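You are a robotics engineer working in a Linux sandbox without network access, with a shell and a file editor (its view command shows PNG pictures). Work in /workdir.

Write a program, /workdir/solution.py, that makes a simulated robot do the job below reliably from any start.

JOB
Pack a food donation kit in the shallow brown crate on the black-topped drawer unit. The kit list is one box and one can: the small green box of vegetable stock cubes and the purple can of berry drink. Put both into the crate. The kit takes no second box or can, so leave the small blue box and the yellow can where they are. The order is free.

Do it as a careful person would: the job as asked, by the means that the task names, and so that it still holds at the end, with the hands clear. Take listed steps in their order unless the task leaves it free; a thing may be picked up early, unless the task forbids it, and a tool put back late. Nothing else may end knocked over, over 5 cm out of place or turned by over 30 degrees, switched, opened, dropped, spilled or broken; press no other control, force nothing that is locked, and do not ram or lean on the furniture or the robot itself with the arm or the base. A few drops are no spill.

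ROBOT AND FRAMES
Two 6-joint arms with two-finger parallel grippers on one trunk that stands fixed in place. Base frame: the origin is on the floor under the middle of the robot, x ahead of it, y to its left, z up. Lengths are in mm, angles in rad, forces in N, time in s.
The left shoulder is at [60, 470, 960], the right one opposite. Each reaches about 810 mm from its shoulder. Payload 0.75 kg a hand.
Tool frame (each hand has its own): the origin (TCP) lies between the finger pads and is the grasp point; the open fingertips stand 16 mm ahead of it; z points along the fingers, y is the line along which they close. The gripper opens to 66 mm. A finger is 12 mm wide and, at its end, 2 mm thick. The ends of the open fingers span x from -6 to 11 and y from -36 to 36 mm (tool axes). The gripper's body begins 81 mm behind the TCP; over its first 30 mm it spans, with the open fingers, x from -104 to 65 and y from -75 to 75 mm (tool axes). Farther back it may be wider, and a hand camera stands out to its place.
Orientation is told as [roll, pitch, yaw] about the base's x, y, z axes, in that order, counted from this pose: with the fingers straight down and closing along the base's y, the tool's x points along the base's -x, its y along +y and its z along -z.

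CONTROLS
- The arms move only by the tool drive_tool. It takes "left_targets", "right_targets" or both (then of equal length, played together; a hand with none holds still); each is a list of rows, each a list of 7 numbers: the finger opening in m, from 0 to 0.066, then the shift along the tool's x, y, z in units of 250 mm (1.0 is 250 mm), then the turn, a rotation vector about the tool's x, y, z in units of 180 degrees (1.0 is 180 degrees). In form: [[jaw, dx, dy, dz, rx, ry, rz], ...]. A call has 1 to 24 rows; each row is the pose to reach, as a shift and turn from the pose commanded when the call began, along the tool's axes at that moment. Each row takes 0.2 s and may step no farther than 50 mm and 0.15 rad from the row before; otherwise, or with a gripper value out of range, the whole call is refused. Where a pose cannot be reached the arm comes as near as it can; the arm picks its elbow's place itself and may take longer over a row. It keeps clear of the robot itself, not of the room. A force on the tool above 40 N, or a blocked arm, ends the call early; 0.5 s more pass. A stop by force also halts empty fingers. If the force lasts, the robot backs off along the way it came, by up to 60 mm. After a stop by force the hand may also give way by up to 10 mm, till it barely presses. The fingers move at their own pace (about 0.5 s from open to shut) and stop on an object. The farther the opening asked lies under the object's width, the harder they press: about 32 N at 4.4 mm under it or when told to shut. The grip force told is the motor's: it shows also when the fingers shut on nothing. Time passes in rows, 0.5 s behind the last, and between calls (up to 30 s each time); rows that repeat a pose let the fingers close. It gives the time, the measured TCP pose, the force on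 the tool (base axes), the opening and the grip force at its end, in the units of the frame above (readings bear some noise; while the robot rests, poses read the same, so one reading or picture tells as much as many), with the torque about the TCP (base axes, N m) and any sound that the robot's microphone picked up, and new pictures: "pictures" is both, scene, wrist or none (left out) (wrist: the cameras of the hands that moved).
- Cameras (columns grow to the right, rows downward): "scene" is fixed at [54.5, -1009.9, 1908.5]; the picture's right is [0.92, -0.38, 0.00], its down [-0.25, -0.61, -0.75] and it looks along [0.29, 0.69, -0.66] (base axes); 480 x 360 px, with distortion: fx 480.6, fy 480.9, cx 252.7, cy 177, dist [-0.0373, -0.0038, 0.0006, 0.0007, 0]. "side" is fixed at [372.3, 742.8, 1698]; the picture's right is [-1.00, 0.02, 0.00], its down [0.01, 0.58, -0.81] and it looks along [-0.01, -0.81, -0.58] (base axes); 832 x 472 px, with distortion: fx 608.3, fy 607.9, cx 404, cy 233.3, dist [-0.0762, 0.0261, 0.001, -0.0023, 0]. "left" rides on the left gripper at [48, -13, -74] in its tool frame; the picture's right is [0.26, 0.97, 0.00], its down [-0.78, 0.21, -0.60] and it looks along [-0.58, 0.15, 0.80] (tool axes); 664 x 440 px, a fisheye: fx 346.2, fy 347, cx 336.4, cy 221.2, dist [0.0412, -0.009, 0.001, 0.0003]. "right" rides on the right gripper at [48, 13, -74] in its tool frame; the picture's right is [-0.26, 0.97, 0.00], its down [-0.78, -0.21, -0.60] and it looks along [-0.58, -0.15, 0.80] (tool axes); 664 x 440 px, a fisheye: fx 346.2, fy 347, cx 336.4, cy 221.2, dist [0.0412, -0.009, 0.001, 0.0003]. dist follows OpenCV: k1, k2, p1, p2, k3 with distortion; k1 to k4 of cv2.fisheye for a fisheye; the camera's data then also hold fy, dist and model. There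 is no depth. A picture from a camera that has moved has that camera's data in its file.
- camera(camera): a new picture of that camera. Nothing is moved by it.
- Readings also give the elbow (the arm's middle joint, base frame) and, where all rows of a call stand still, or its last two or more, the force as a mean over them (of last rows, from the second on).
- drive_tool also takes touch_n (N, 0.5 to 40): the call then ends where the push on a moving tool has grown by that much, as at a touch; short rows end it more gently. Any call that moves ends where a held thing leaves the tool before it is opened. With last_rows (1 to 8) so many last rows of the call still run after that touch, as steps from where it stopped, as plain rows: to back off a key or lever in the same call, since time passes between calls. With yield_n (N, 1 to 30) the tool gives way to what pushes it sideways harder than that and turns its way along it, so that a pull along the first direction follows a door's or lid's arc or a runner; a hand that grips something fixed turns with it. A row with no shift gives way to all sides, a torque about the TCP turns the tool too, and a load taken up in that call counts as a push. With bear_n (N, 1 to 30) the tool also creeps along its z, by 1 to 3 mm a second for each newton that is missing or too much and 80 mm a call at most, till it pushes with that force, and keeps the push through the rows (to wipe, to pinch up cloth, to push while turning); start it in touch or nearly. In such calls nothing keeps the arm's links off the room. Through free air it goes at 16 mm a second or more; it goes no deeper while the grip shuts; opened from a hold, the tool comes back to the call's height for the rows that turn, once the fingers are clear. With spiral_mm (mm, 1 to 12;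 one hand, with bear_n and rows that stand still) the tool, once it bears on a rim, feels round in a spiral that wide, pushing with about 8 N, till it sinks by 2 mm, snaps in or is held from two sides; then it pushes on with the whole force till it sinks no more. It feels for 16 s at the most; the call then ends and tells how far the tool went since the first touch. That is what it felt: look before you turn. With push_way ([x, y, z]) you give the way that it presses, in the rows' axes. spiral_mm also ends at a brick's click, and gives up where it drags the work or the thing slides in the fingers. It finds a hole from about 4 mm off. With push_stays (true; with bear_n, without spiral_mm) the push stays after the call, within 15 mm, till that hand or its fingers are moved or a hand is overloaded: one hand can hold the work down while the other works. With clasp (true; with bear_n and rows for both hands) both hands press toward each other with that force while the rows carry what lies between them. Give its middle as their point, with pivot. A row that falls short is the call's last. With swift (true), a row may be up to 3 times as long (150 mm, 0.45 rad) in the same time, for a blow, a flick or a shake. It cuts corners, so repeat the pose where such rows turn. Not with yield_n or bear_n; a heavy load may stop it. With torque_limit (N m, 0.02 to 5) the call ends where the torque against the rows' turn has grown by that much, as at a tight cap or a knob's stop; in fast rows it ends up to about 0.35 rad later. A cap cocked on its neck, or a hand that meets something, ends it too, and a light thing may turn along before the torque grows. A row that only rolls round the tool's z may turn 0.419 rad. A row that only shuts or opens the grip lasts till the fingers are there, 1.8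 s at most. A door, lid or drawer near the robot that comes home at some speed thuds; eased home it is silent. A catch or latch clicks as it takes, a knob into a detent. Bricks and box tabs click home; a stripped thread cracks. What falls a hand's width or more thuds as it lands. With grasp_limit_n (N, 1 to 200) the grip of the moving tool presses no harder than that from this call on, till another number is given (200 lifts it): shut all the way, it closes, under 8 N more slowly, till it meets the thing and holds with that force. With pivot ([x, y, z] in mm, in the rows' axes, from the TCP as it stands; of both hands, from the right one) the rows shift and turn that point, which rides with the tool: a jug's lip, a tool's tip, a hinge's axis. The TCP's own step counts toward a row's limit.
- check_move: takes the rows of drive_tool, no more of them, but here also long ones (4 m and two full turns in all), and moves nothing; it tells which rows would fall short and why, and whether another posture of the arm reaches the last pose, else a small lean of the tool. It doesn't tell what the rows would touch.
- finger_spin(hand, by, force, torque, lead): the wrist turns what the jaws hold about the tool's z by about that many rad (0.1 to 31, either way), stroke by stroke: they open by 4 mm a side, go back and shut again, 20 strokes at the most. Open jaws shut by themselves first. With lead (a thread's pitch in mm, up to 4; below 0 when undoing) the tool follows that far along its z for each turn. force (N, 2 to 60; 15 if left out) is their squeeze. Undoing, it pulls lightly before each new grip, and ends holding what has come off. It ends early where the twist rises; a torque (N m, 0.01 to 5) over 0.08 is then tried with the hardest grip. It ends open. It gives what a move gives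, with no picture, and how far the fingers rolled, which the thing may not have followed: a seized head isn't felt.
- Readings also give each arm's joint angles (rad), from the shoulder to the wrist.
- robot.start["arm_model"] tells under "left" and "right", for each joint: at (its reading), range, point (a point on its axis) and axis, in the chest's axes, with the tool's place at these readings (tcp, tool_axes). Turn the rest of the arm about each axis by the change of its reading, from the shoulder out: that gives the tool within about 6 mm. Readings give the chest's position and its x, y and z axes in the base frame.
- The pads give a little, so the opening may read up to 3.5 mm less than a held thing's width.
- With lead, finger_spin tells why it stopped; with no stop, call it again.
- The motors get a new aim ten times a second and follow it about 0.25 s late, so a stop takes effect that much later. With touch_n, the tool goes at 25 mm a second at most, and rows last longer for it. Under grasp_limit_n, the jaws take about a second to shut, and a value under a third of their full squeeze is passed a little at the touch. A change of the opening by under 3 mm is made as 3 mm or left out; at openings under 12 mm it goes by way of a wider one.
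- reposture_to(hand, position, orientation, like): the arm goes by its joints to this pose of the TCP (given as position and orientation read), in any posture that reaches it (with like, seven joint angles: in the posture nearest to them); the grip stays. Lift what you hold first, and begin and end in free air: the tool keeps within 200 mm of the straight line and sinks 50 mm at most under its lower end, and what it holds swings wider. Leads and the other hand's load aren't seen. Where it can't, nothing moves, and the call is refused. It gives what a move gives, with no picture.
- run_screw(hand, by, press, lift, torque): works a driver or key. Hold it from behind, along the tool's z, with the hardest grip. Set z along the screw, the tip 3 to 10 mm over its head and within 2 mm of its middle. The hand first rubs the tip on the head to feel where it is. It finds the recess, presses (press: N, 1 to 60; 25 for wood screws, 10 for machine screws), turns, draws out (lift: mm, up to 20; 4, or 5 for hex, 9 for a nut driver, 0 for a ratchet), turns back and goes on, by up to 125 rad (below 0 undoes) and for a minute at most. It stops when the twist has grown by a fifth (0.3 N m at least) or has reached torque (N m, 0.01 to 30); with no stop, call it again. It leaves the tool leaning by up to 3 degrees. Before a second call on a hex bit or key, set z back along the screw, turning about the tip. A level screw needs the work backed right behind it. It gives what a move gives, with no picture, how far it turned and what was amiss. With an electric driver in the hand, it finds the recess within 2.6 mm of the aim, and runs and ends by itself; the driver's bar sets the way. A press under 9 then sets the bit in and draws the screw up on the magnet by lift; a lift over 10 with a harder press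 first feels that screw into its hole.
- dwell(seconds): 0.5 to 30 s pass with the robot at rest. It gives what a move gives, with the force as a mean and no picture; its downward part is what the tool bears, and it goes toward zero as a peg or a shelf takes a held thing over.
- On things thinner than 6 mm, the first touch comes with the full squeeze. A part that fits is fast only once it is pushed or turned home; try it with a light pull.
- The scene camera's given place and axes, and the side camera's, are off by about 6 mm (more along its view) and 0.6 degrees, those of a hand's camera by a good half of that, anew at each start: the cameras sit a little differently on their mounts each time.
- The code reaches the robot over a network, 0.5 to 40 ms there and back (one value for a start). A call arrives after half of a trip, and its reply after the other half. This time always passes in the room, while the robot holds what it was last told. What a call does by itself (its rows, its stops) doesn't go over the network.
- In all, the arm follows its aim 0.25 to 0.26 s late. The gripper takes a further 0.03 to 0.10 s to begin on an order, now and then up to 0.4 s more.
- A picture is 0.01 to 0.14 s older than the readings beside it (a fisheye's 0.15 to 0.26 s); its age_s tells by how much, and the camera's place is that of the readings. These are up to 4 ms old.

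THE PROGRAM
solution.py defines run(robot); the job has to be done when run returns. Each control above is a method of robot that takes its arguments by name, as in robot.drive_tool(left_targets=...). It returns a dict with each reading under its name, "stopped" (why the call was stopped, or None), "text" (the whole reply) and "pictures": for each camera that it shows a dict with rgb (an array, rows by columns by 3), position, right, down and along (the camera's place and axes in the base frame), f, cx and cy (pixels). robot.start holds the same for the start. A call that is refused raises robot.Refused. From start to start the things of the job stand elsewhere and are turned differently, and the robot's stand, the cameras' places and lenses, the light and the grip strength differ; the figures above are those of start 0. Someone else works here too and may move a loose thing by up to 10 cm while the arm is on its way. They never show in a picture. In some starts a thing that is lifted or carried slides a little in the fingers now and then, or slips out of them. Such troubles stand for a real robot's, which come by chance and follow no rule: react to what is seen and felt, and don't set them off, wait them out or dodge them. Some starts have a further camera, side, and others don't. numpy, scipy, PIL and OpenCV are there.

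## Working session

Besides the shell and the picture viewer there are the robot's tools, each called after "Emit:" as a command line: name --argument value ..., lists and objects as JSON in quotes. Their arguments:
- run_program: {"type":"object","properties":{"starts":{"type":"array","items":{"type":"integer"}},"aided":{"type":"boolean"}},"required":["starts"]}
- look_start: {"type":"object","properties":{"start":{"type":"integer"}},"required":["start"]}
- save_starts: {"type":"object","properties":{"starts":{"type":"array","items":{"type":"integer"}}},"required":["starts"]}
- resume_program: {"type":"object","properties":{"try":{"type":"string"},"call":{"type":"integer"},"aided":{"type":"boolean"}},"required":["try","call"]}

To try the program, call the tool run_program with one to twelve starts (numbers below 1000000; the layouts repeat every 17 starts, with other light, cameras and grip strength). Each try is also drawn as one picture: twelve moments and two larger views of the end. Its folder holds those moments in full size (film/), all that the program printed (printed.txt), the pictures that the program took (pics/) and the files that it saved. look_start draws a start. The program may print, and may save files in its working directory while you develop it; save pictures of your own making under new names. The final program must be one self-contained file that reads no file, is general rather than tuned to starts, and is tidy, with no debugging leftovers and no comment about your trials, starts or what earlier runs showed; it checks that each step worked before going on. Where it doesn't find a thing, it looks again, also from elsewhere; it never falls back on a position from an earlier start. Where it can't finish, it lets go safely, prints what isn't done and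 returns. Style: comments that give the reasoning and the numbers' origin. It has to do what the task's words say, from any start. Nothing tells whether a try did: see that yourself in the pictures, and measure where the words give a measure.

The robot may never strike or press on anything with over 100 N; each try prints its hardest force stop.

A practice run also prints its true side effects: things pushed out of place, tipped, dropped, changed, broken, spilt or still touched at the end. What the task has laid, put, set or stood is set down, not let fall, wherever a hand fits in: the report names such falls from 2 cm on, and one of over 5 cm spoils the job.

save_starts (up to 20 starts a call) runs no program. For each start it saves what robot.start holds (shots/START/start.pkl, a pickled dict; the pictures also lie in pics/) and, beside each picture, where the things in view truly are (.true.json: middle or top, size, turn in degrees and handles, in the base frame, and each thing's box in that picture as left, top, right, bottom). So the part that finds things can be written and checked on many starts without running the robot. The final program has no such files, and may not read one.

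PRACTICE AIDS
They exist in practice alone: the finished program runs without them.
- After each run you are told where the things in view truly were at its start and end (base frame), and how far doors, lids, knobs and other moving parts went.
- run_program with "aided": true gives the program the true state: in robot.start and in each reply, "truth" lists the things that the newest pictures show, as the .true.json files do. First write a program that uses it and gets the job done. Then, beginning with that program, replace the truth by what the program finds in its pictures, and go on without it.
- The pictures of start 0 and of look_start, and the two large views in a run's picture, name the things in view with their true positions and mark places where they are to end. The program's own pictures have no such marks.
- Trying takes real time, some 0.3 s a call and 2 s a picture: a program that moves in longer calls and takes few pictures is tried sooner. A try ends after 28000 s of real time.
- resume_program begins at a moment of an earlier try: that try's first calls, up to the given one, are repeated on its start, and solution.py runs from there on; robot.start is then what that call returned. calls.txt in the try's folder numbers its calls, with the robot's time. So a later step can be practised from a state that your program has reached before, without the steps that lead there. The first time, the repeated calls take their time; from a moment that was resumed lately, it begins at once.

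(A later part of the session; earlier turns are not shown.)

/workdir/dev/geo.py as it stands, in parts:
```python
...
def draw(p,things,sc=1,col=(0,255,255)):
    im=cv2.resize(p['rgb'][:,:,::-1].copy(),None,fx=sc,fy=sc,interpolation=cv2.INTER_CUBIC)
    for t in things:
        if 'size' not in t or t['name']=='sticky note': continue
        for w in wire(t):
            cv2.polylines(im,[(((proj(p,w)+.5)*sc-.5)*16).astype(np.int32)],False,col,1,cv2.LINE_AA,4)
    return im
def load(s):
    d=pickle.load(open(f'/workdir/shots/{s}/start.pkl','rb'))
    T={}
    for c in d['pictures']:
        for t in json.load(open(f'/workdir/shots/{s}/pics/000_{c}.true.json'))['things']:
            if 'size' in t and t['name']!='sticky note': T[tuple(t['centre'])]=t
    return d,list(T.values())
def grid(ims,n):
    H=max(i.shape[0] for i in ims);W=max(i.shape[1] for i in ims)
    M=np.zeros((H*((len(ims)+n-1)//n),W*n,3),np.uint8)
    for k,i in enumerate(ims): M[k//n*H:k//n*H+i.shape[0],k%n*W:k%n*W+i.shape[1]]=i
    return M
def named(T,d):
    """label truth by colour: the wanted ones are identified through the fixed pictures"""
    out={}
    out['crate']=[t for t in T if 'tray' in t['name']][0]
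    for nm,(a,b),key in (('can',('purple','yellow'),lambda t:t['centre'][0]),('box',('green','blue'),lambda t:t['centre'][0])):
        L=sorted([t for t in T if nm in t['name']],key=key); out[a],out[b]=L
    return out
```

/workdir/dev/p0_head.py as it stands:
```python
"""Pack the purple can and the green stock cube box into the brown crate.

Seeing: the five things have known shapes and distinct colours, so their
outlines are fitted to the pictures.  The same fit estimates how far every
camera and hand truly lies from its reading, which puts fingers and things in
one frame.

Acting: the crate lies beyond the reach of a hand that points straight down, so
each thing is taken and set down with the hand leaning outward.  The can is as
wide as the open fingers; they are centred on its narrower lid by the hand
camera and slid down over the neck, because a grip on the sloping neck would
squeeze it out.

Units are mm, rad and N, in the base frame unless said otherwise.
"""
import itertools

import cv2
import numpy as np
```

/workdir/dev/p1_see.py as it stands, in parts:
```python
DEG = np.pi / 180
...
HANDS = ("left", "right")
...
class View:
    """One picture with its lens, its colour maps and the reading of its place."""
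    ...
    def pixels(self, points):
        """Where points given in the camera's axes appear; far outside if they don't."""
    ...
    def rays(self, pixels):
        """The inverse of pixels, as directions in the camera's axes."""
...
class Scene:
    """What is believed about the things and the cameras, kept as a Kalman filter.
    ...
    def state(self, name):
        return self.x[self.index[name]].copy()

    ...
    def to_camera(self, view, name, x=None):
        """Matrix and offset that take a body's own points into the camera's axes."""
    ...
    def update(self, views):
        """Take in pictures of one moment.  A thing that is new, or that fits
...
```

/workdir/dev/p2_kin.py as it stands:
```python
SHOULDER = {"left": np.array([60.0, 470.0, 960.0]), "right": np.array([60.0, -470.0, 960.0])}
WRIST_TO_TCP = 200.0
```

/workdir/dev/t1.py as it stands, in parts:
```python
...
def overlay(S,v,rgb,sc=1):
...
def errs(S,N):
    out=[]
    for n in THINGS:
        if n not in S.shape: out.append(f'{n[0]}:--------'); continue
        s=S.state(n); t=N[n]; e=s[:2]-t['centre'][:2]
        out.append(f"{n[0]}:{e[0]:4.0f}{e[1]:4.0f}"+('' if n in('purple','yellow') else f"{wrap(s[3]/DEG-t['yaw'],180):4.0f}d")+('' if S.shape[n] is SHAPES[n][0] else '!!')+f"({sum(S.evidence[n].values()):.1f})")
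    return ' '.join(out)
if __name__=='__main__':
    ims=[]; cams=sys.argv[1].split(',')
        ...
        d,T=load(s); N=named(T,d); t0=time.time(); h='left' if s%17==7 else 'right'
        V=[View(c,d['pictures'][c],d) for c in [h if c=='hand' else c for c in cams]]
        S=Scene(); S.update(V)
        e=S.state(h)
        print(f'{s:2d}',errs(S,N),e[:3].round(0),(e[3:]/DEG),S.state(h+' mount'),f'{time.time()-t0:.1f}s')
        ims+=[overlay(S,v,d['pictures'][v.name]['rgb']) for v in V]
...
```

```bash
cd /workdir/dev; cat > rp.py <<'EOF'
import sys,time,pickle
from geo import named,grid,np,cv2
from t1 import *
def moments(path,side=True):
    L=pickle.load(open(path,'rb')); out=[]; last=None
    for tag,r in L:
        if tag!='pic': 
            last=r; ltag=tag
            if r.get('pictures'): out.append([tag or 'start',r,dict(r['pictures']),r.get('truth')])
            continue
        if not out or out[-1][1] is not last: out.append([ltag,last,{},None])
        out[-1][2].update(r['pictures']); out[-1][3]=r.get('truth')
    return out
if __name__=='__main__':
  for s in eval(sys.argv[1]):
    M=moments(f'../runs/006_start{s}/log.pkl'); S=Scene(); h='left' if s%17==7 else 'right'
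    N=named([t for t in M[0][3] if 'size' in t and t['name']!='sticky note'],None); ims=[]
    print('start',s)
    for tag,r,P,T in M:
        for t in T:
            if 'size' not in t: continue
            for n in N:
                if N[n]['name']==t['name'] and np.linalg.norm(np.subtract(N[n]['centre'],t['centre']))<(75): N[n]=t
        V=[View(c,p,r) for c,p in P.items() if c in ('scene',h)]
        t0=time.time(); S.update(V); e=S.state(h)
        print(f'{tag:7s}',errs(S,N),e[:3].round(0),(e[3:]/DEG),S.state(h+' mount'),f'{time.time()-t0:.1f}s')
        ims+=[overlay(S,v,P[v.name]['rgb']) for v in V if v.name==h]
    cv2.imwrite(f'rp{s}.png',grid(ims[:9],3))
EOF
python rp.py "[3,5,6,7,15,16]"
```

```text
start 3
start   c:  10 -12   1d(1.3) p:   3 -10(0.4) g:   3 -10   2d(1.9) y:   4 -10(0.7) b:   9 -11   0d(1.4) [ 0. -1. -4.] [-2.5  0.1  1.8] [-0.5  0.1  0.8] 0.3s
survey  c:   7 -10  -0d(1.6) p:   4  -8(0.7) g:   4  -8   1d(1.6) y:   7 -11(1.6) b:   6 -10  -0d(0.8) [ 0.  2. -5.] [-2.8 -2.4  2.6] [-0.6  0.1  1.1] 0.3s
can100  c:   9  -7  -1d(0.3) p:   4  -8(0.1) g:   5  -6   0d(0.4) y:   8 -10(0.0) b:   7  -8  -1d(0.5) [ -5.   1. -11.] [-2.  -2.4  5. ] [-0.7  0.   1.3] 0.1s
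can45   c:   9  -5  -1d(0.3) p:  -1 -22!!(0.1) g:   5  -5   1d(1.0) y:   8  -9(0.0) b:   8  -9  -1d(0.5) [ -4.  -0. -11.] [-1.7 -2.8  5.5] [-0.8 -0.   1.5] 0.2s
can0    c:   9  -3  -1d(0.2) p:  -1 -22!!(0.1) g:   5  -4   1d(0.9) y:   8  -9(0.0) b:   8  -9  -1d(0.5) [ -4.  -0. -12.] [-1.5 -2.8  5.7] [-0.8 -0.   1.6] 0.1s
crate1  c:   9  -5  -1d(0.8) p: 163 581!!(0.2) g:   5  -4   1d(0.0) y:   7 -11(0.5) b:   7  -8  -1d(0.7) [-7. -0. -8.] [-2.3 -2.4  4.3] [-0.8 -0.1  1.6] 0.2s
crate2  c:   9  -6   0d(1.3) p: -34  29!!(-0.2) g:   5  -5   2d(1.0) y:   9  -9(0.7) b:   7  -8  -0d(0.6) [-6. -2. -8.] [-1.6 -2.4  4.2] [-0.9 -0.1  1.7] 0.3s
crate3  c:   9  -6  -0d(0.3) p: -34  29!!(0.0) g:   5  -5   2d(0.0) y:   9  -9(0.0) b:   7  -7  -0d(0.0) [-7. -3. -9.] [-1.7 -2.8  4.3] [-0.9 -0.1  1.7] 0.1s
box     c:   8  -9  -0d(1.2) p:  -6 -15(0.3) g:   4  -6  -0d(1.5) y:   7  -9(0.7) b:   4  -9   1d(0.1) [ -5.  -5. -14.] [ 1.  -3.5  4.7] [-0.9 -0.1  1.6] 0.4s
start 5
start   c:   8  -7  -0d(1.4) p:   2  -2(0.4) g:   5  -4  -0d(1.4) y:   3  -8(0.8) b:   4  -8  -1d(1.3) [-1. -2. -4.] [ 3.4 -1.4 -3.4] [ 0.8 -0.9  0.2] 0.4s
survey  c:   6  -6  -0d(1.8) p:  -2  -2(0.3) g:   3  -2  -1d(1.2) y:   1  -6(0.8) b:-193 714   3d(0.9) [ 1. -4. -5.] [ 2.6 -0.6 -4.5] [ 0.7 -0.9  0.4] 0.5s
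can100  c:   7  -5  -1d(0.5) p:  -2  -3(0.2) g:   2  -0  -1d(0.6) y:   1  -7(0.6) b:  -1  -7  -1d(0.7) [ 4. -4. -6.] [ 2.4  1.1 -6.5] [ 0.6 -0.9  0.7] 0.3s
can45   c:   9  -4  -1d(0.4) p:  -2  -3(0.2) g:   2   0  -1d(0.6) y:   2  -9(0.5) b:  -1  -8  -1d(0.6) [ 5. -2. -6.] [ 2.   0.9 -6.8] [ 0.6 -0.9  0.9] 0.2s
can0    c:  10  -5  -0d(0.3) p:  -2  -3(0.2) g:   2   1  -1d(0.6) y:   3 -10(0.2) b:  -1  -8  -1d(0.5) [ 5. -2. -6.] [ 1.7  0.8 -6.9] [ 0.6 -0.9  1. ] 0.1s
crate1  c:   7  -6  -1d(0.8) p:  -2  -3(0.0) g:   2   2  -1d(0.0) y:   3 -10(0.0) b:  -0  -8  -1d(0.6) [ 4. -3. -4.] [ 3.4  1.3 -4.7] [ 0.6 -0.9  1. ] 0.1s
crate2  c:   6  -6  -0d(1.5) p:   0  -4(0.2) g:   2  -1  -1d(0.8) y:   4 -10(0.0) b:   1  -7  -1d(0.2) [ 5. -3. -4.] [ 3.2  1.4 -6. ] [ 0.5 -0.9  1.1] 0.2s
crate3  c:   6  -6  -1d(0.3) p:   0  -4(0.0) g:   2  -1  -1d(0.0) y:   4 -10(0.0) b:   1  -7  -1d(0.0) [ 4. -3. -5.] [ 3.1  1.  -6. ] [ 0.5 -0.9  1.2] 0.1s
box     c:   3  -3   0d(1.6) p:  -1  -4(0.7) g:  -1   0  -0d(1.2) y:  -1  -5(0.8) b:  -1  -4  -1d(0.7) [-1.  6. -4.] [ 1.  -0.1 -5.5] [ 0.5 -0.9  1.2] 0.3s
start 6
start   c:   4  -2  -0d(1.6) p:   1   2(0.3) g:   2   1  -0d(1.4) y:   1  -2(0.3) b:   1  -1  -0d(1.7) [ 1.  0. -2.] [ 0.6  0.6 -5.3] [-0.7 -0.4  1.1] 0.3s
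survey  c:   4   0  -0d(1.7) p:   1   2(0.6) g:   3   3  -0d(1.4) y:   2  -2(0.6) b:   3   1   2d(1.6) [ 1.  1. -2.] [ 0.4  0.9 -5.2] [-0.8 -0.4  1.4] 0.3s
can100  c:   5   1  -1d(0.6) p:   0   2(0.2) g:   3   4   1d(0.3) y:   3  -3(0.8) b:   2   0  -0d(0.5) [ 2.  1. -3.] [ 0.2  1.  -5.4] [-0.9 -0.4  1.5] 0.1s
can45   c:   5   2  -1d(0.5) p:  -0   2(0.2) g: -11  14 -33d(0.0) y:   4  -4(0.7) b:   2   1  -1d(0.5) [ 1.  1. -3.] [ 0.1  0.7 -5.1] [-1.  -0.4  1.7] 0.2s
can0    c:   5   2  -1d(0.4) p:  -1   2(0.1) g: -11  13 -31d(-0.0) y:   5  -4(0.5) b:   1   1  -1d(0.4) [ 2.  1. -2.] [ 0.1  0.7 -5. ] [-1.  -0.4  1.7] 0.1s
crate1  c:   4   2  -1d(0.9) p: 205 538!!(0.3) g: -11  13 -31d(0.0) y:   5  -3(0.0) b:  42 593 -34d(1.0) [ 1.  1. -0.] [ 0.   0.6 -4.8] [-1.  -0.4  1.8] 0.1s
crate2  c:   3   1  -0d(1.4) p:   5  19(0.2) g:   3   4  -2d(0.6) y:   5  -4(0.1) b:   4   2  -1d(1.0) [-1.  0. -1.] [ 0.1  1.1 -5.5] [-1.1 -0.4  1.8] 0.3s
crate3  c:   3   1  -0d(0.3) p:   5  19(0.0) g:   3   4  -2d(0.0) y:   5  -4(0.0) b:   4   1  -1d(0.0) [-1.  1. -1.] [ 0.3  1.1 -5.6] [-1.1 -0.4  1.9] 0.1s
box     c:   3   1  -0d(1.4) p:   4  19(0.2) g:   1   4  -1d(1.3) y:   2  -1(0.4) b:   2   3   0d(1.1) [ -0.   1. -10.] [-0.6  0.7 -4.5] [-1.1 -0.4  1.9] 0.2s
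start 7
start   c:   1  -8   0d(2.0) p:  -3 -23(0.6) g:   0  -9  -2d(0.9) y:  -5 -17(0.3) b:  -2  -8   3d(0.7) [0. 1. 1.] [-0.1  2.  -2.4] [ 0.2 -0.9  0.5] 0.3s
survey  c:  -0  -9  -0d(1.5) p:  -3 -21(0.5) g:  -3 -10  -0d(1.6) y:  -3 -13(0.8) b:  -4 -13   3d(1.0) [ 1.  2. -1.] [ 1.   2.8 -2.4] [ 0.1 -0.7  0.8] 0.3s
can100  c:   0  -8  -0d(0.0) p:  -3 -20(0.3) g:  -3 -10  -0d(0.0) y:  -2 -13(0.6) b:  -5 -12   1d(0.8) [ 1. -1. -2.] [ 1.7  1.9 -3.4] [ 0.  -0.7  1. ] 0.1s
can45   c:  -0  -8  -0d(0.0) p:  -4 -17(0.3) g:  -3 -10   0d(0.0) y:   1 -13(0.6) b:  -5 -11  -0d(0.7) [ 0. -2. -0.] [ 1.4  2.  -3.6] [ 0.  -0.7  1.1] 0.1s
can0    c:   0  -8  -0d(0.0) p:  -4 -14(0.2) g:  -2 -10   0d(0.0) y:   0 -12(0.4) b:  -4 -11  -1d(0.7) [-0. -3.  2.] [ 0.9  1.6 -3.5] [-0.  -0.7  1.2] 0.2s
crate1  c:   1  -7  -0d(0.8) p:  -2 -13(0.8) g:  -3  -6  -1d(0.4) y:  -1 -12(0.9) b:  -4 -12  -1d(0.0) [ 2. -2.  2.] [ 1.2  1.8 -2.4] [-0.  -0.7  1.2] 0.1s
crate2  c:   1  -5   0d(1.4) p:  -2 -12(0.2) g:  -1  -7  -2d(0.8) y:  -2  -8(0.8) b:  -2 -10   1d(1.3) [5. 0. 0.] [ 1.   1.7 -3.6] [-0.1 -0.7  1.3] 0.2s
crate3  c:   1  -5   0d(0.3) p:  -2 -12(0.0) g:  -1  -7  -2d(-0.0) y:  -3  -8(0.0) b:  -2 -10   1d(0.4) [ 4. -0. -1.] [ 0.9  1.4 -3.5] [-0.1 -0.7  1.4] 0.1s
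box     c:  -0  -4   0d(1.3) p:  -3  -8(0.8) g:  -2  -6  -0d(1.5) y:  -3  -7(1.1) b:  -3  -7   2d(1.5) [ 2.  6. -0.] [ 0.3  1.9 -3.4] [-0.  -0.7  1.2] 0.2s
start 15
start   c:   4  -8   0d(1.6) p:  -1  -8(1.0) g:  -2  -6   1d(1.9) y:   1  -6(1.2) b:   0  -7   1d(1.3) [1. 1. 3.] [ 0.4 -4.8 -0.2] [ 1.1 -1.4  0.3] 0.3s
survey  c:   1  -8   0d(1.5) p:  -3  -7(0.8) g:  -5  -8  -1d(1.2) y:  -3  -9(1.0) b:  -2  -7   1d(1.4) [ 2. -2.  2.] [ 3.7 -3.5 -0.4] [ 1.  -1.3  0.4] 0.3s
can100  c:   3  -7  -0d(0.5) p:  -2  -6(0.0) g:  -1  -6   0d(1.0) y:   0  -9(0.9) b:  -0  -7   1d(0.6) [-3. -1. -5.] [ 2.3 -3.3 -2.4] [ 0.9 -1.3  0.5] 0.1s
can45   c:   3  -7  -1d(0.4) p:  -2  -7(0.1) g:   2  -3  -0d(1.1) y:   0 -10(0.9) b:  -1  -8  -0d(0.4) [-3. -1. -6.] [ 1.8 -3.2 -2.6] [ 0.8 -1.4  0.5] 0.1s
can0    c:   3  -6  -1d(0.4) p:  -1  -7(0.1) g:   3  -3  -1d(1.1) y:  -0 -11(0.8) b:  -0  -9   0d(0.3) [-3. -1. -6.] [ 1.7 -3.1 -2.8] [ 0.7 -1.4  0.5] 0.1s
crate1  c:   2  -7  -1d(0.9) p:  56 566!!(0.2) g:   4  -3  -1d(0.0) y:   1 -10(0.7) b:-107 589 -16d(1.0) [-3. -2. -3.] [ 3.3 -3.1 -1. ] [ 0.7 -1.5  0.6] 0.2s
crate2  c:   5  -8  -1d(1.2) p:  -8 -18(0.3) g:   1  -3  -1d(1.0) y:   2  -9(0.7) b:   2  -7   4d(0.8) [-4.  0. -4.] [ 2.9 -3.  -1.9] [ 0.7 -1.5  0.6] 0.4s
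crate3  c:   5  -8  -1d(0.3) p:  -8 -18(0.0) g:   1  -3  -1d(0.0) y:   2  -9(0.0) b:   2  -7   4d(0.0) [-5.  0. -4.] [ 2.9 -3.1 -2. ] [ 0.7 -1.5  0.7] 0.1s
box     c:   1 -10  -0d(1.7) p:  -6 -16(1.0) g:  -2  -9  -1d(1.7) y:  -0 -10(1.4) b:  -2  -9   4d(0.8) [  1.   4. -13.] [-1.  -4.4 -1.5] [ 0.7 -1.6  0.6] 0.3s
start 16
start   c:   3   4   1d(1.6) p: -14  26!!(0.3) g:  -0   3   1d(1.6) y:   4   1(1.4) b:   2   2  -0d(1.3) [-1. -4.  1.] [1.  4.2 3.2] [ 0.2 -0.7  0.6] 0.3s
survey  c:   4   4   1d(2.0) p:   4   3(0.7) g:   6   1   2d(1.5) y:   5   1(1.2) b:   4   3  -1d(0.5) [-6. -2. -1.] [-1.   4.1  2.8] [ 0.2 -0.7  0.6] 0.4s
can100  c:   3   5   1d(0.6) p:   2   2(0.3) g:   2   1   1d(1.0) y:   3   0(0.2) b:   3  -0  -0d(0.7) [ 2. -7.  3.] [-2.2  2.9  5.9] [ 0.2 -0.7  0.6] 0.1s
can45   c:   3   6   2d(0.4) p:   0   6(0.6) g:   1   1   1d(1.0) y:   3   0(0.0) b:   3   1  -0d(0.6) [ 3. -8.  3.] [-1.8  2.5  6. ] [ 0.2 -0.7  0.6] 0.2s
can0    c:   3   6   2d(0.3) p:  -0   6(0.6) g:   1   1   1d(1.0) y:   3   0(0.0) b:   3   2  -0d(0.6) [ 4. -9.  4.] [-1.7  2.7  6.1] [ 0.2 -0.7  0.5] 0.1s
crate1  c:   3   4   0d(0.9) p:  76 421!!(0.2) g:   0   2   1d(0.0) y:   2   1(0.3) b: -85 632  13d(0.8) [ 1. -6.  8.] [-2.9  2.4  4.7] [ 0.2 -0.7  0.5] 0.2s
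crate2  c:   2   4   1d(1.5) p:   1  20(0.3) g:   1   2   1d(0.6) y:   3   1(0.1) b:   3   2  -2d(0.2) [ 2. -9.  8.] [-2.4  3.1  5.1] [ 0.2 -0.7  0.5] 0.3s
crate3  c:   1   3   1d(0.3) p:   1  20(0.0) g:   1   2   1d(0.0) y:   3   0(0.0) b:   3   2  -2d(0.0) [ 0. -9.  7.] [-2.4  3.   5.1] [ 0.2 -0.7  0.4] 0.1s
box     c:   1  -0  -1d(1.3) p:   2  21(0.3) g:   2   3   0d(1.2) y:   4  -2(1.5) b:   4   4  -6d(0.7) [ -1. -11.   5.] [0.4 2.6 4.5] [ 0.2 -0.7  0.4] 0.2s
```

View /workdir/dev/rp6.png

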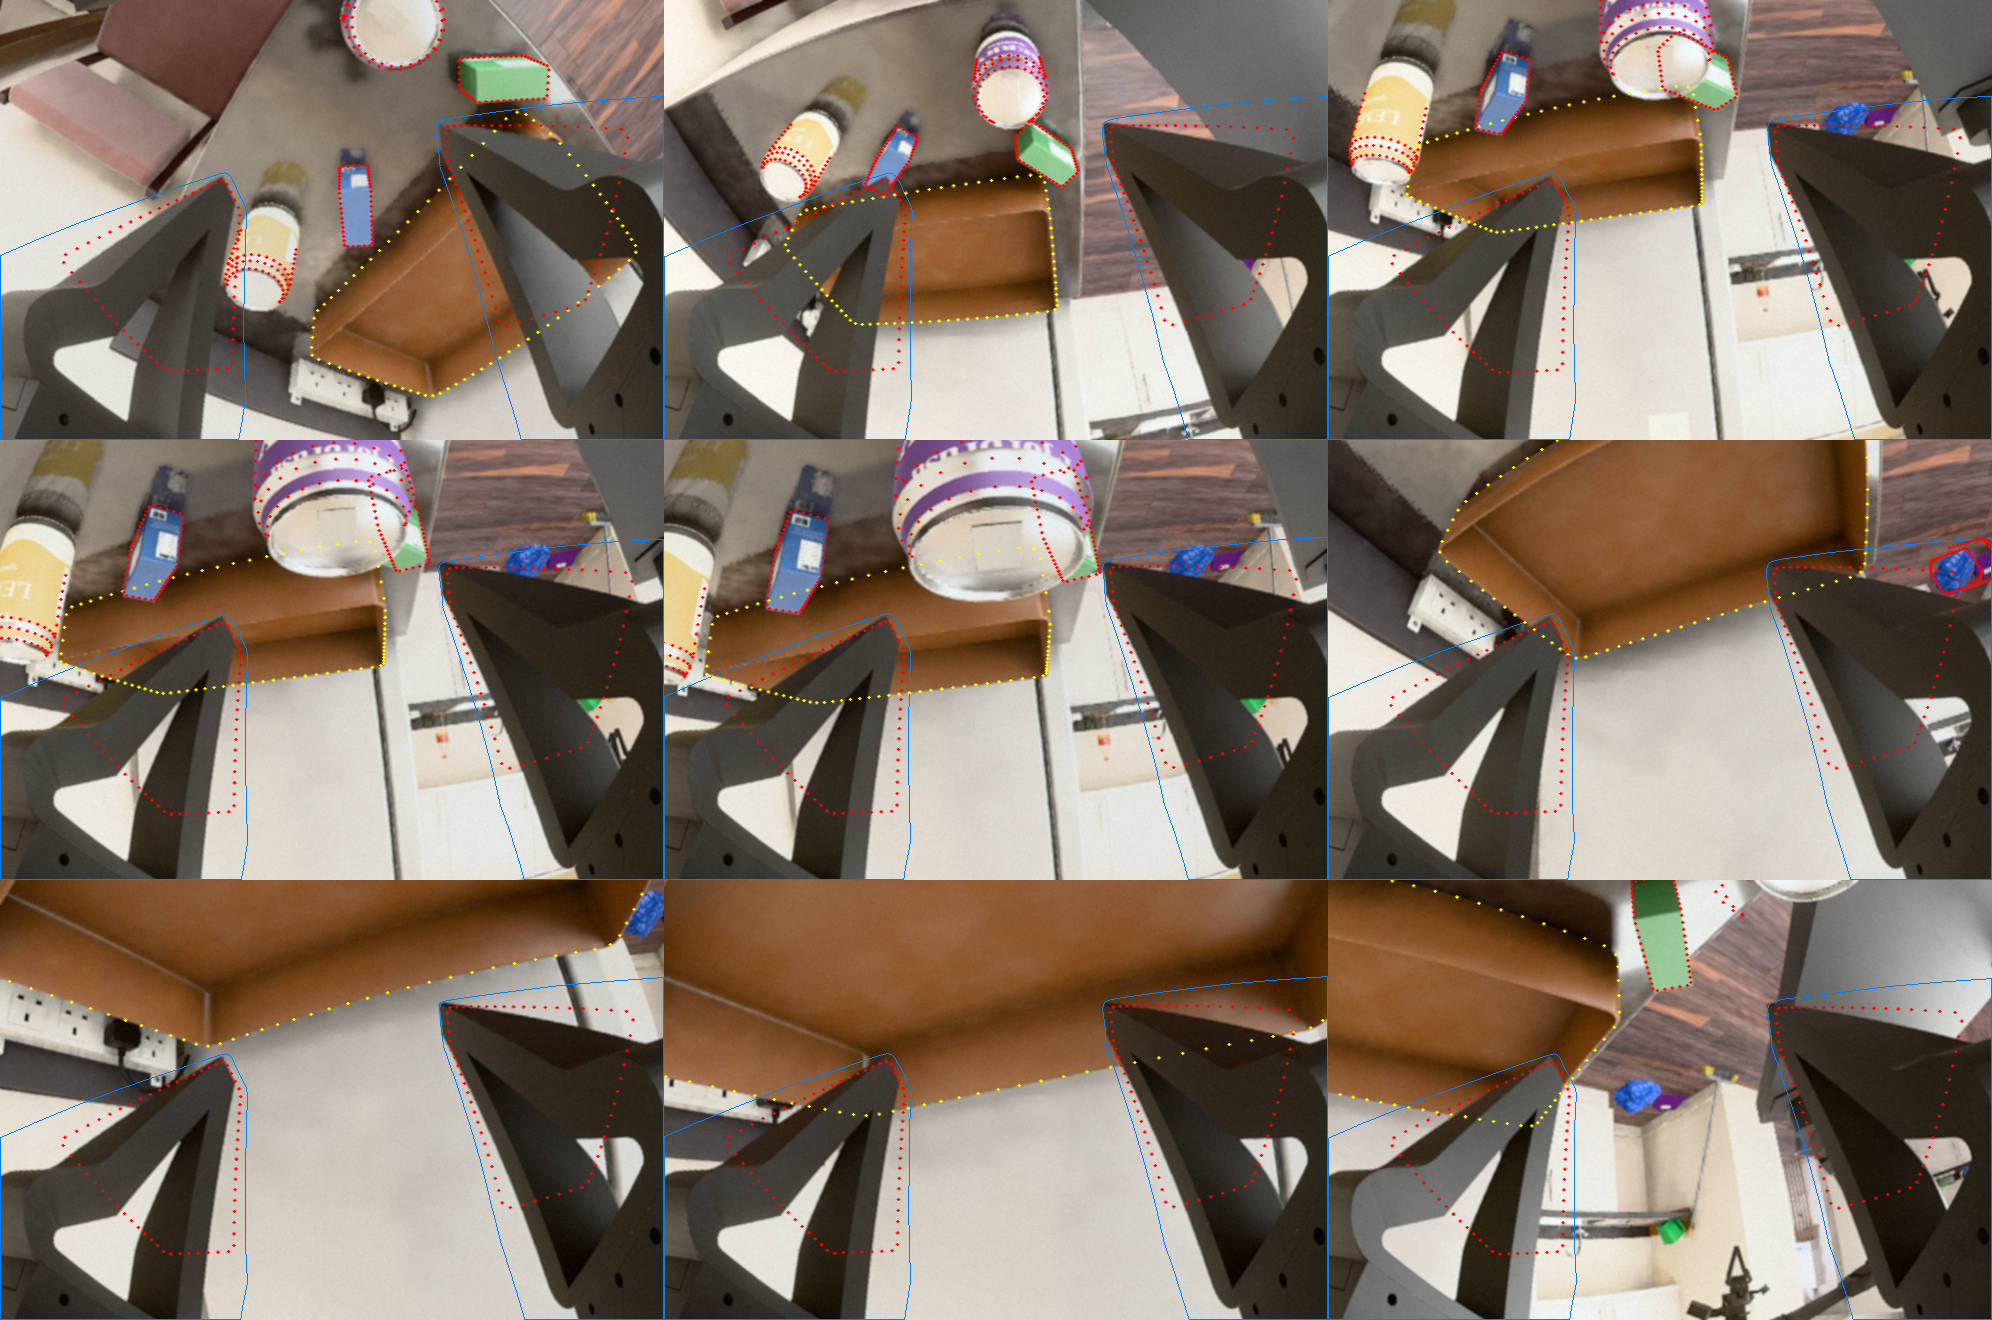

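```bash
cd /workdir/dev; cat > c1.py <<'EOF'
from rp import *
ims=[]
for s in [3,5,6,7,15,16]:
    M=moments(f'../runs/006_start{s}/log.pkl'); h='left' if s%17==7 else 'right'
    for tag,r,P,T in M:
        if tag in('can100','can0'):
            im=P[h]['rgb'][:260,130:560,::-1].copy(); cv2.putText(im,f'{s} {tag}',(5,250),0,.5,(0,255,255)); ims.append(im)
cv2.imwrite('c.png',grid(ims,4))
EOF
python c1.py; ls ../runs/003_start0/pics ../runs/002_start0/pics
```

```text
../runs/002_start0/pics:
000_left.json
000_left.png
000_right.json
000_right.png
000_scene.json
000_scene.png
000_side.json
000_side.png
004_right.json
004_right.png
009_right.json
009_right.png
013_right.json
013_right.png
018_right.json
018_right.png
020_right.json
020_right.png
025_right.json
025_right.png
027_right.json
027_right.png
032_right.json
032_right.png
034_right.json
034_right.png
040_right.json
040_right.png
042_right.json
042_right.png
046_right.json
046_right.png
048_right.json
048_right.png
052_right.json
052_right.png
054_right.json
054_right.png
058_right.json
058_right.png

../runs/003_start0/pics:
000_left.json
000_left.png
000_right.json
000_right.png
000_scene.json
000_scene.png
000_side.json
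000_side.png
001_right.json
001_right.png
007_right.json
007_right.png
010_right.json
010_right.png
012_right.json
012_right.png
015_right.json
015_right.png
018_right.json
018_right.png
020_right.json
020_right.png
022_right.json
022_right.png
025_right.json
025_right.png
028_right.json
028_right.png
030_right.json
030_right.png
033_right.json
033_right.png
035_right.json
035_right.png
037_right.json
037_right.png
040_right.json
040_right.png
043_right.json
043_right.png
045_right.json
045_right.png
048_right.json
048_right.png
050_right.json
050_right.png
052_right.json
052_right.png
054_right.json
054_right.png
056_right.json
056_right.png
059_right.json
059_right.png
061_right.json
061_right.png
063_right.json
063_right.png
065_right.json
065_right.png
067_right.json
067_right.png
069_right.json
069_right.png
072_right.json
072_right.png
074_right.json
074_right.png
076_right.json
076_right.png
079_right.json
079_right.png
081_right.json
081_right.png
083_right.json
083_right.png
085_right.json
085_right.png
087_right.json
087_right.png
```

View /workdir/dev/c.png

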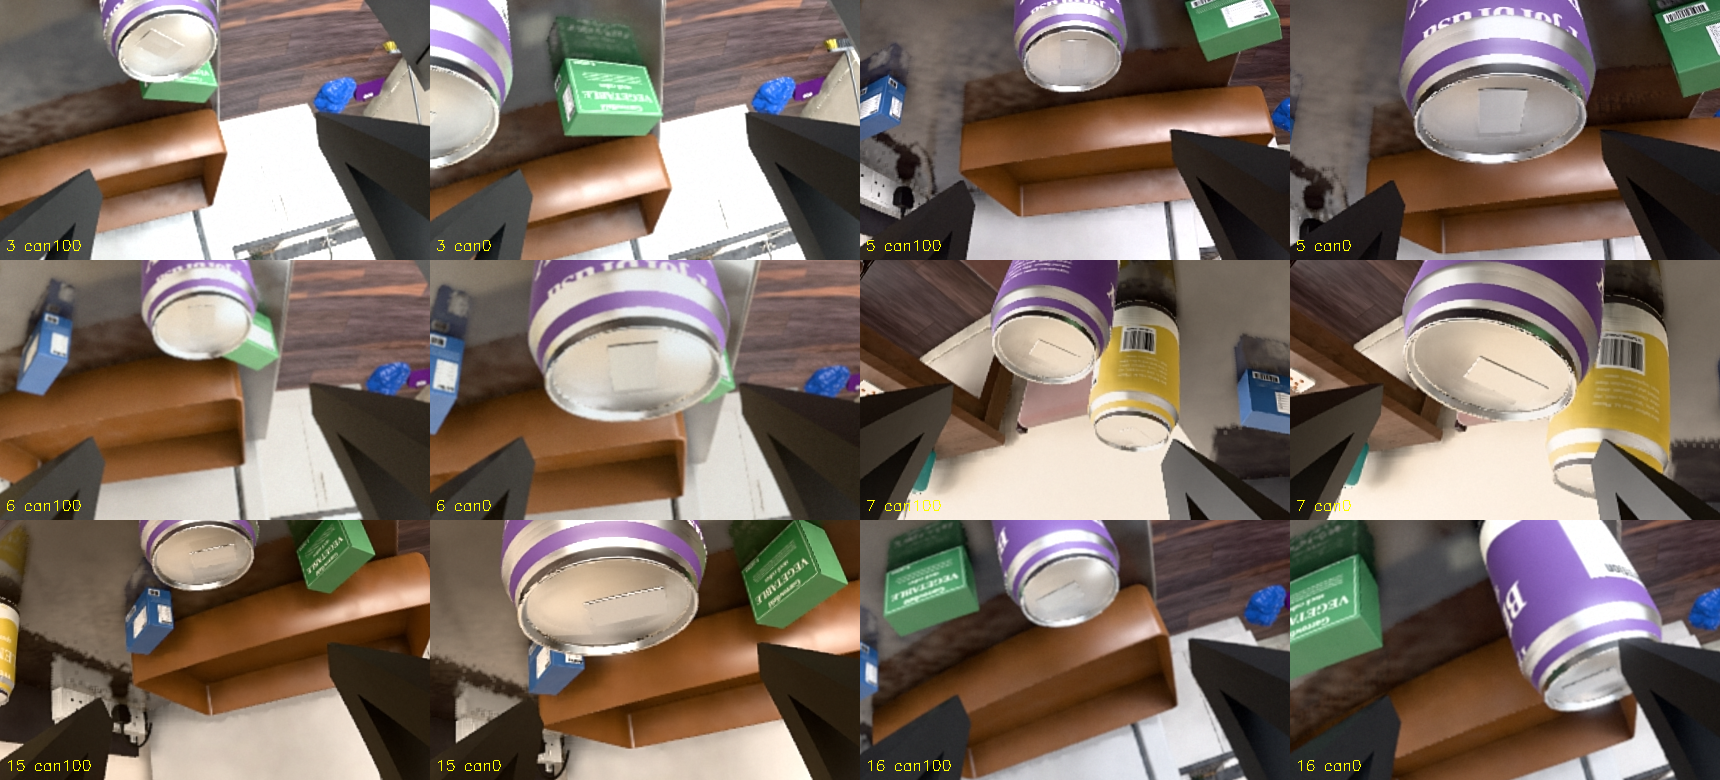

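```bash
cd /workdir/dev; cat > cal.py <<'EOF'
from rp import *
from scipy.optimize import least_squares
from scipy.ndimage import map_coordinates, distance_transform_edt as edt
data=[]
for s in [3,5,6,7,15,16]:
    M=moments(f'../runs/006_start{s}/log.pkl'); h='left' if s%17==7 else 'right'; S=Scene()
    for tag,r,P,T in M[:5]:
        V=[View(c,p,r) for c,p in P.items() if c in ('scene',h)]
        S.update(V)
        if tag in('can100','can45','can0','survey') and not (s==3 and tag in('can45','can0')):
            v=[v for v in V if v.name==h][0]
            if S.shape['purple'] is not STANDING_CAN: print('skip',s,tag); continue
            m,o=S.to_camera(v,'purple')
            sc=3; b=cv2.resize(v.maps['purple'],None,fx=sc,fy=sc,interpolation=cv2.INTER_CUBIC)
            thr=0.5*np.percentile(b[b>0.4],60); b=b>thr
            sdf=(edt(b)-edt(~b)); sdf=(sdf-0.5*np.sign(sdf))/sc
            data.append(dict(v=v,m=m,o=o,sdf=sdf.astype(np.float32),rgb=P[h]['rgb'],tag=f'{s} {tag}'))
pickle.dump(data,open('cal.pkl','wb')); print(len(data))
EOF
python cal.py; cat > cal2.py <<'EOF'
from rp import *
from scipy.optimize import least_squares
from scipy.ndimage import map_coordinates
data=pickle.load(open('cal.pkl','rb'))
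A=np.radians(np.linspace(-62,62,17))
def model(d,pose,prof):
    m=d['m']@rot(pose[3:]*0.01); c=np.array([0,0,105.]); o=c@d['m']+d['o']+pose[:3]-c@m
    eye=-o@m.T; a0=np.arctan2(eye[1],eye[0]); dist=np.hypot(*eye[:2])
    out=[]
    for r,z in prof.reshape(-1,2): out.append(np.c_[r*np.cos(a0+A),r*np.sin(a0+A),z+0*A])
    t=np.arccos(min(33/dist,1)); zs=np.linspace(50,90,9)
    for sg in(-1,1): out.append(np.c_[33*np.cos(a0+sg*t)+0*zs,33*np.sin(a0+sg*t)+0*zs,zs])
    rim=np.radians(np.arange(0,360,10)); 
    return d['v'].pixels(np.vstack(out)@m+o), d['v'].pixels(np.c_[27*np.cos(rim),27*np.sin(rim),115+0*rim]@m+o),m,o
def res1(d,pose,prof):
    p=model(d,pose,prof)[0]; ok=(p[:,0]>2)&(p[:,0]<661)&(p[:,1]>2)&(p[:,1]<437)
    r=map_coordinates(d['sdf'],((p[:,::-1]+.5)*3-.5).T,order=1,mode='nearest')
    return np.r_[np.where(ok,r,0),pose[:3]/10,pose[3:]/2]
prof=np.array(eval(sys.argv[1]),float).ravel()
poses=np.zeros((len(data),6))
from scipy.sparse import lil_matrix
for i,d in enumerate(data):
    best=None
    for dx in(-3,0,3):
      for dy in (-6,-3,0,3,6):
        f=least_squares(lambda x:res1(d,x,prof),[dx,dy,0,0,0,0],loss='cauchy',f_scale=1.5,diff_step=1e-2,max_nfev=30)
        if best is None or f.cost<best.cost: best=f
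    poses[i]=best.x
n=len(res1(data[0],poses[0],prof)); p0=prof.copy()
def res(x): return np.concatenate([res1(d,x[6+6*i:12+6*i],x[:6]) for i,d in enumerate(data)]+[[(x[1]-p0[1])*10]])
J=lil_matrix((n*len(data)+1,6+6*len(data))); J[:,:6]=1
for i in range(len(data)): J[n*i:n*i+n,6+6*i:12+6*i]=1
f=least_squares(res,np.r_[prof,poses.ravel()],loss='cauchy',f_scale=1.0,jac_sparsity=J,max_nfev=60)
np.set_printoptions(precision=2); print(f.x[:6],f.cost); ims=[]
for i,d in enumerate(data):
    x=f.x[6+6*i:12+6*i]; print(d['tag'],x,np.median(np.abs(res1(d,x,f.x[:6]))).round(2))
    p,rim,m,o=model(d,x,f.x[:6]); d['fit']=(m,o); c=rim.mean(0); sc=2
    im=cv2.resize(d['rgb'][:,:,::-1].copy(),None,fx=sc,fy=sc,interpolation=cv2.INTER_CUBIC)
    for P,col in((p,(0,0,255)),(rim,(0,200,0))):
        for q in P: cv2.circle(im,tuple((((q+.5)*sc-.5)*16).astype(int)),20,col,-1,cv2.LINE_AA,4)
    x0=int(np.clip(c[0]*sc-240,0,800))
    if 'survey' not in d['tag'] and 'can45' not in d['tag']: ims.append(im[:380,x0:x0+480])
cv2.imwrite('c.png',grid(ims,4)); pickle.dump(data,open('cal2.pkl','wb'))
EOF
python cal2.py "[(33,96),(31,103),(29,108)]"
```

```text
22
[ 33.02  95.99  30.89 103.72  28.99 107.57] 377.6019934760212
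3 survey [ -1.09 -10.57  21.82  -7.82  -1.27  -4.24] 0.41
3 can100 [-0.42 -2.92  6.96 -2.09  0.15 -1.54] 0.07
5 survey [ 3.38 -1.18 13.54 -4.89 -0.    0.  ] 0.8
5 can100 [ 0.1   3.47 -0.47  0.22 -0.28 -1.39] 0.33
5 can45 [ 0.28  3.38 -0.51  1.   -0.31 -1.03] 0.49
5 can0 [ 0.04  2.62  0.53 -0.08  0.01 -0.09] 0.4
6 survey [  2.36 -14.59  37.08  28.4   -7.07  -1.29] 0.71
6 can100 [-0.09  2.32 -1.22 -1.97 -0.27 -2.85] 0.39
6 can45 [ 0.16  3.47 -0.87 -0.24 -0.4  -2.63] 0.33
6 can0 [  0.04 -11.97   1.43   0.11  -0.11  -0.62] 0.0
7 survey [ 6.75 -4.15  1.49 -1.77  3.59  2.07] 0.37
7 can100 [  4.69   2.86 -10.99   4.3    0.69   4.86] 0.35
7 can45 [ 2.1   4.99 -7.75  3.42  0.94  3.75] 0.44
7 can0 [ 0.3   0.73 -1.85 -0.07  0.2   0.71] 0.28
15 survey [ 0.76 -5.81 11.89 -1.39  0.22  0.28] 0.26
15 can100 [  2.52 -11.94   0.92  -0.58   0.01   0.02] 0.0
15 can45 [-0.4   0.73  3.59 -0.34  0.36  1.93] 0.22
15 can0 [-0.53  0.73  3.13 -1.23  0.02  1.55] 0.19
16 survey [ 0.4  -3.37 10.49 -1.31 -2.23 -1.54] 0.33
16 can100 [ 0.17 -0.61  0.75 -1.94 -0.01 -2.03] 0.42
16 can45 [ 2.08 -1.54  2.96 -0.39 -0.27 -5.9 ] 0.65
16 can0 [ 2.66 -2.67  3.99 -3.44 -0.1  -5.01] 0.64
```

View /workdir/dev/c.png

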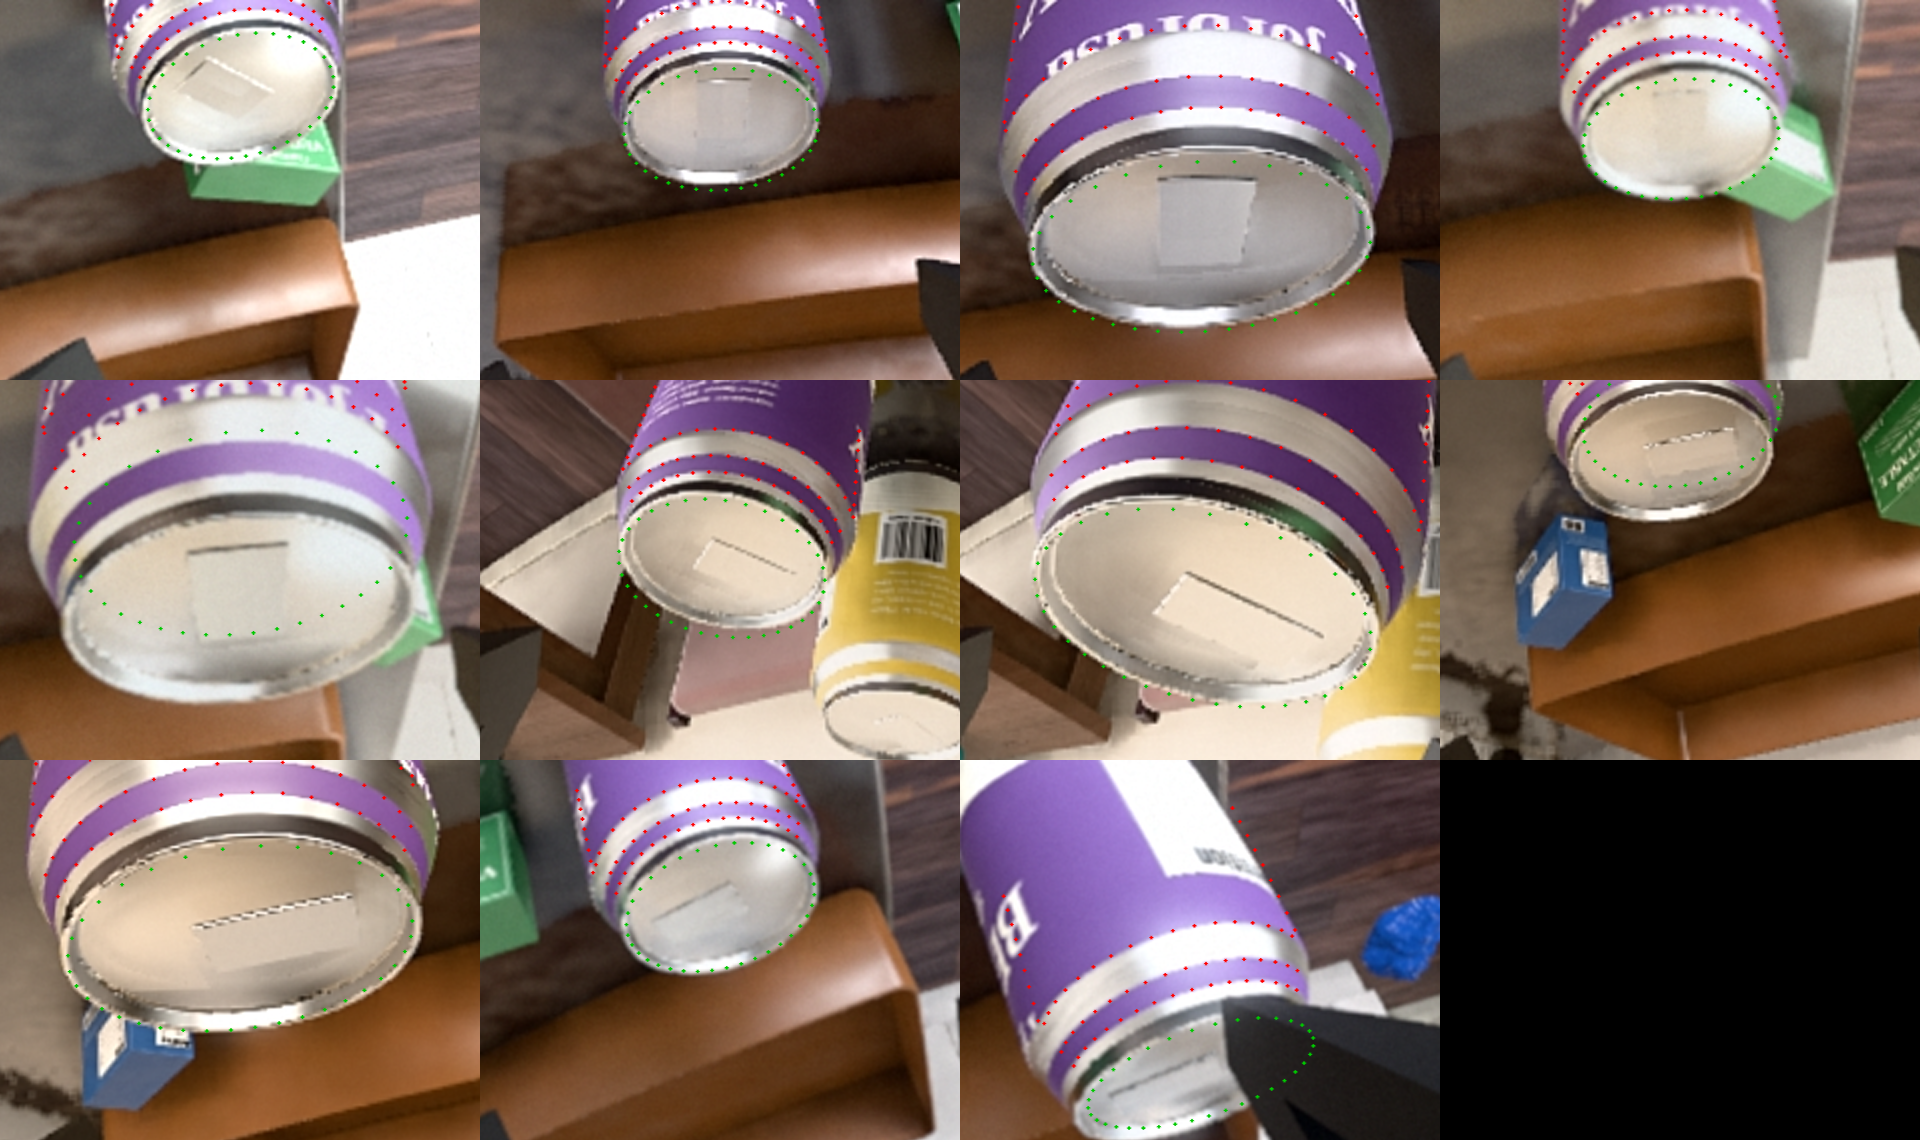

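```bash
cd /workdir/dev; cat > fin.py <<'EOF'
from t1 import *
acc={}; ref={}
for s in range(57):
    d,T=load(s)
    for h in HANDS:
        v=View(h,d['pictures'][h],d)
        if h not in ref:
            ref[h]=v; g=np.stack(np.meshgrid(np.arange(664.),np.arange(440.)),-1).reshape(-1,2); ref[h+'r']=v.rays(g); acc[h]=[]
            print(h,(v.position-v.tool[0])@v.tool[1],(v.tool[1].T@v.axes).round(3).tolist())
        px=v.pixels(ref[h+'r']).reshape(440,664,2).astype(np.float32)
        acc[h].append(cv2.remap(d['pictures'][h]['rgb'],px,None,cv2.INTER_LINEAR,borderMode=cv2.BORDER_REPLICATE))
import pickle
med={h:np.median(acc[h],0).astype(np.uint8) for h in HANDS}
pickle.dump((med,{h:ref[h] for h in HANDS}),open('fin.pkl','wb'))
cv2.imwrite('c.png',cv2.resize(np.hstack([med[h][:,:,::-1] for h in HANDS]),None,fx=1.4,fy=1.4))
EOF
python fin.py
```

```text
left [ 48.5 -12.5 -74.5] [[0.254, -0.775, -0.578], [0.967, 0.204, 0.152], [0.001, -0.598, 0.802]]
right [ 48.5  13.2 -73.9] [[-0.258, -0.774, -0.578], [0.966, -0.207, -0.154], [-0.001, -0.598, 0.801]]
```

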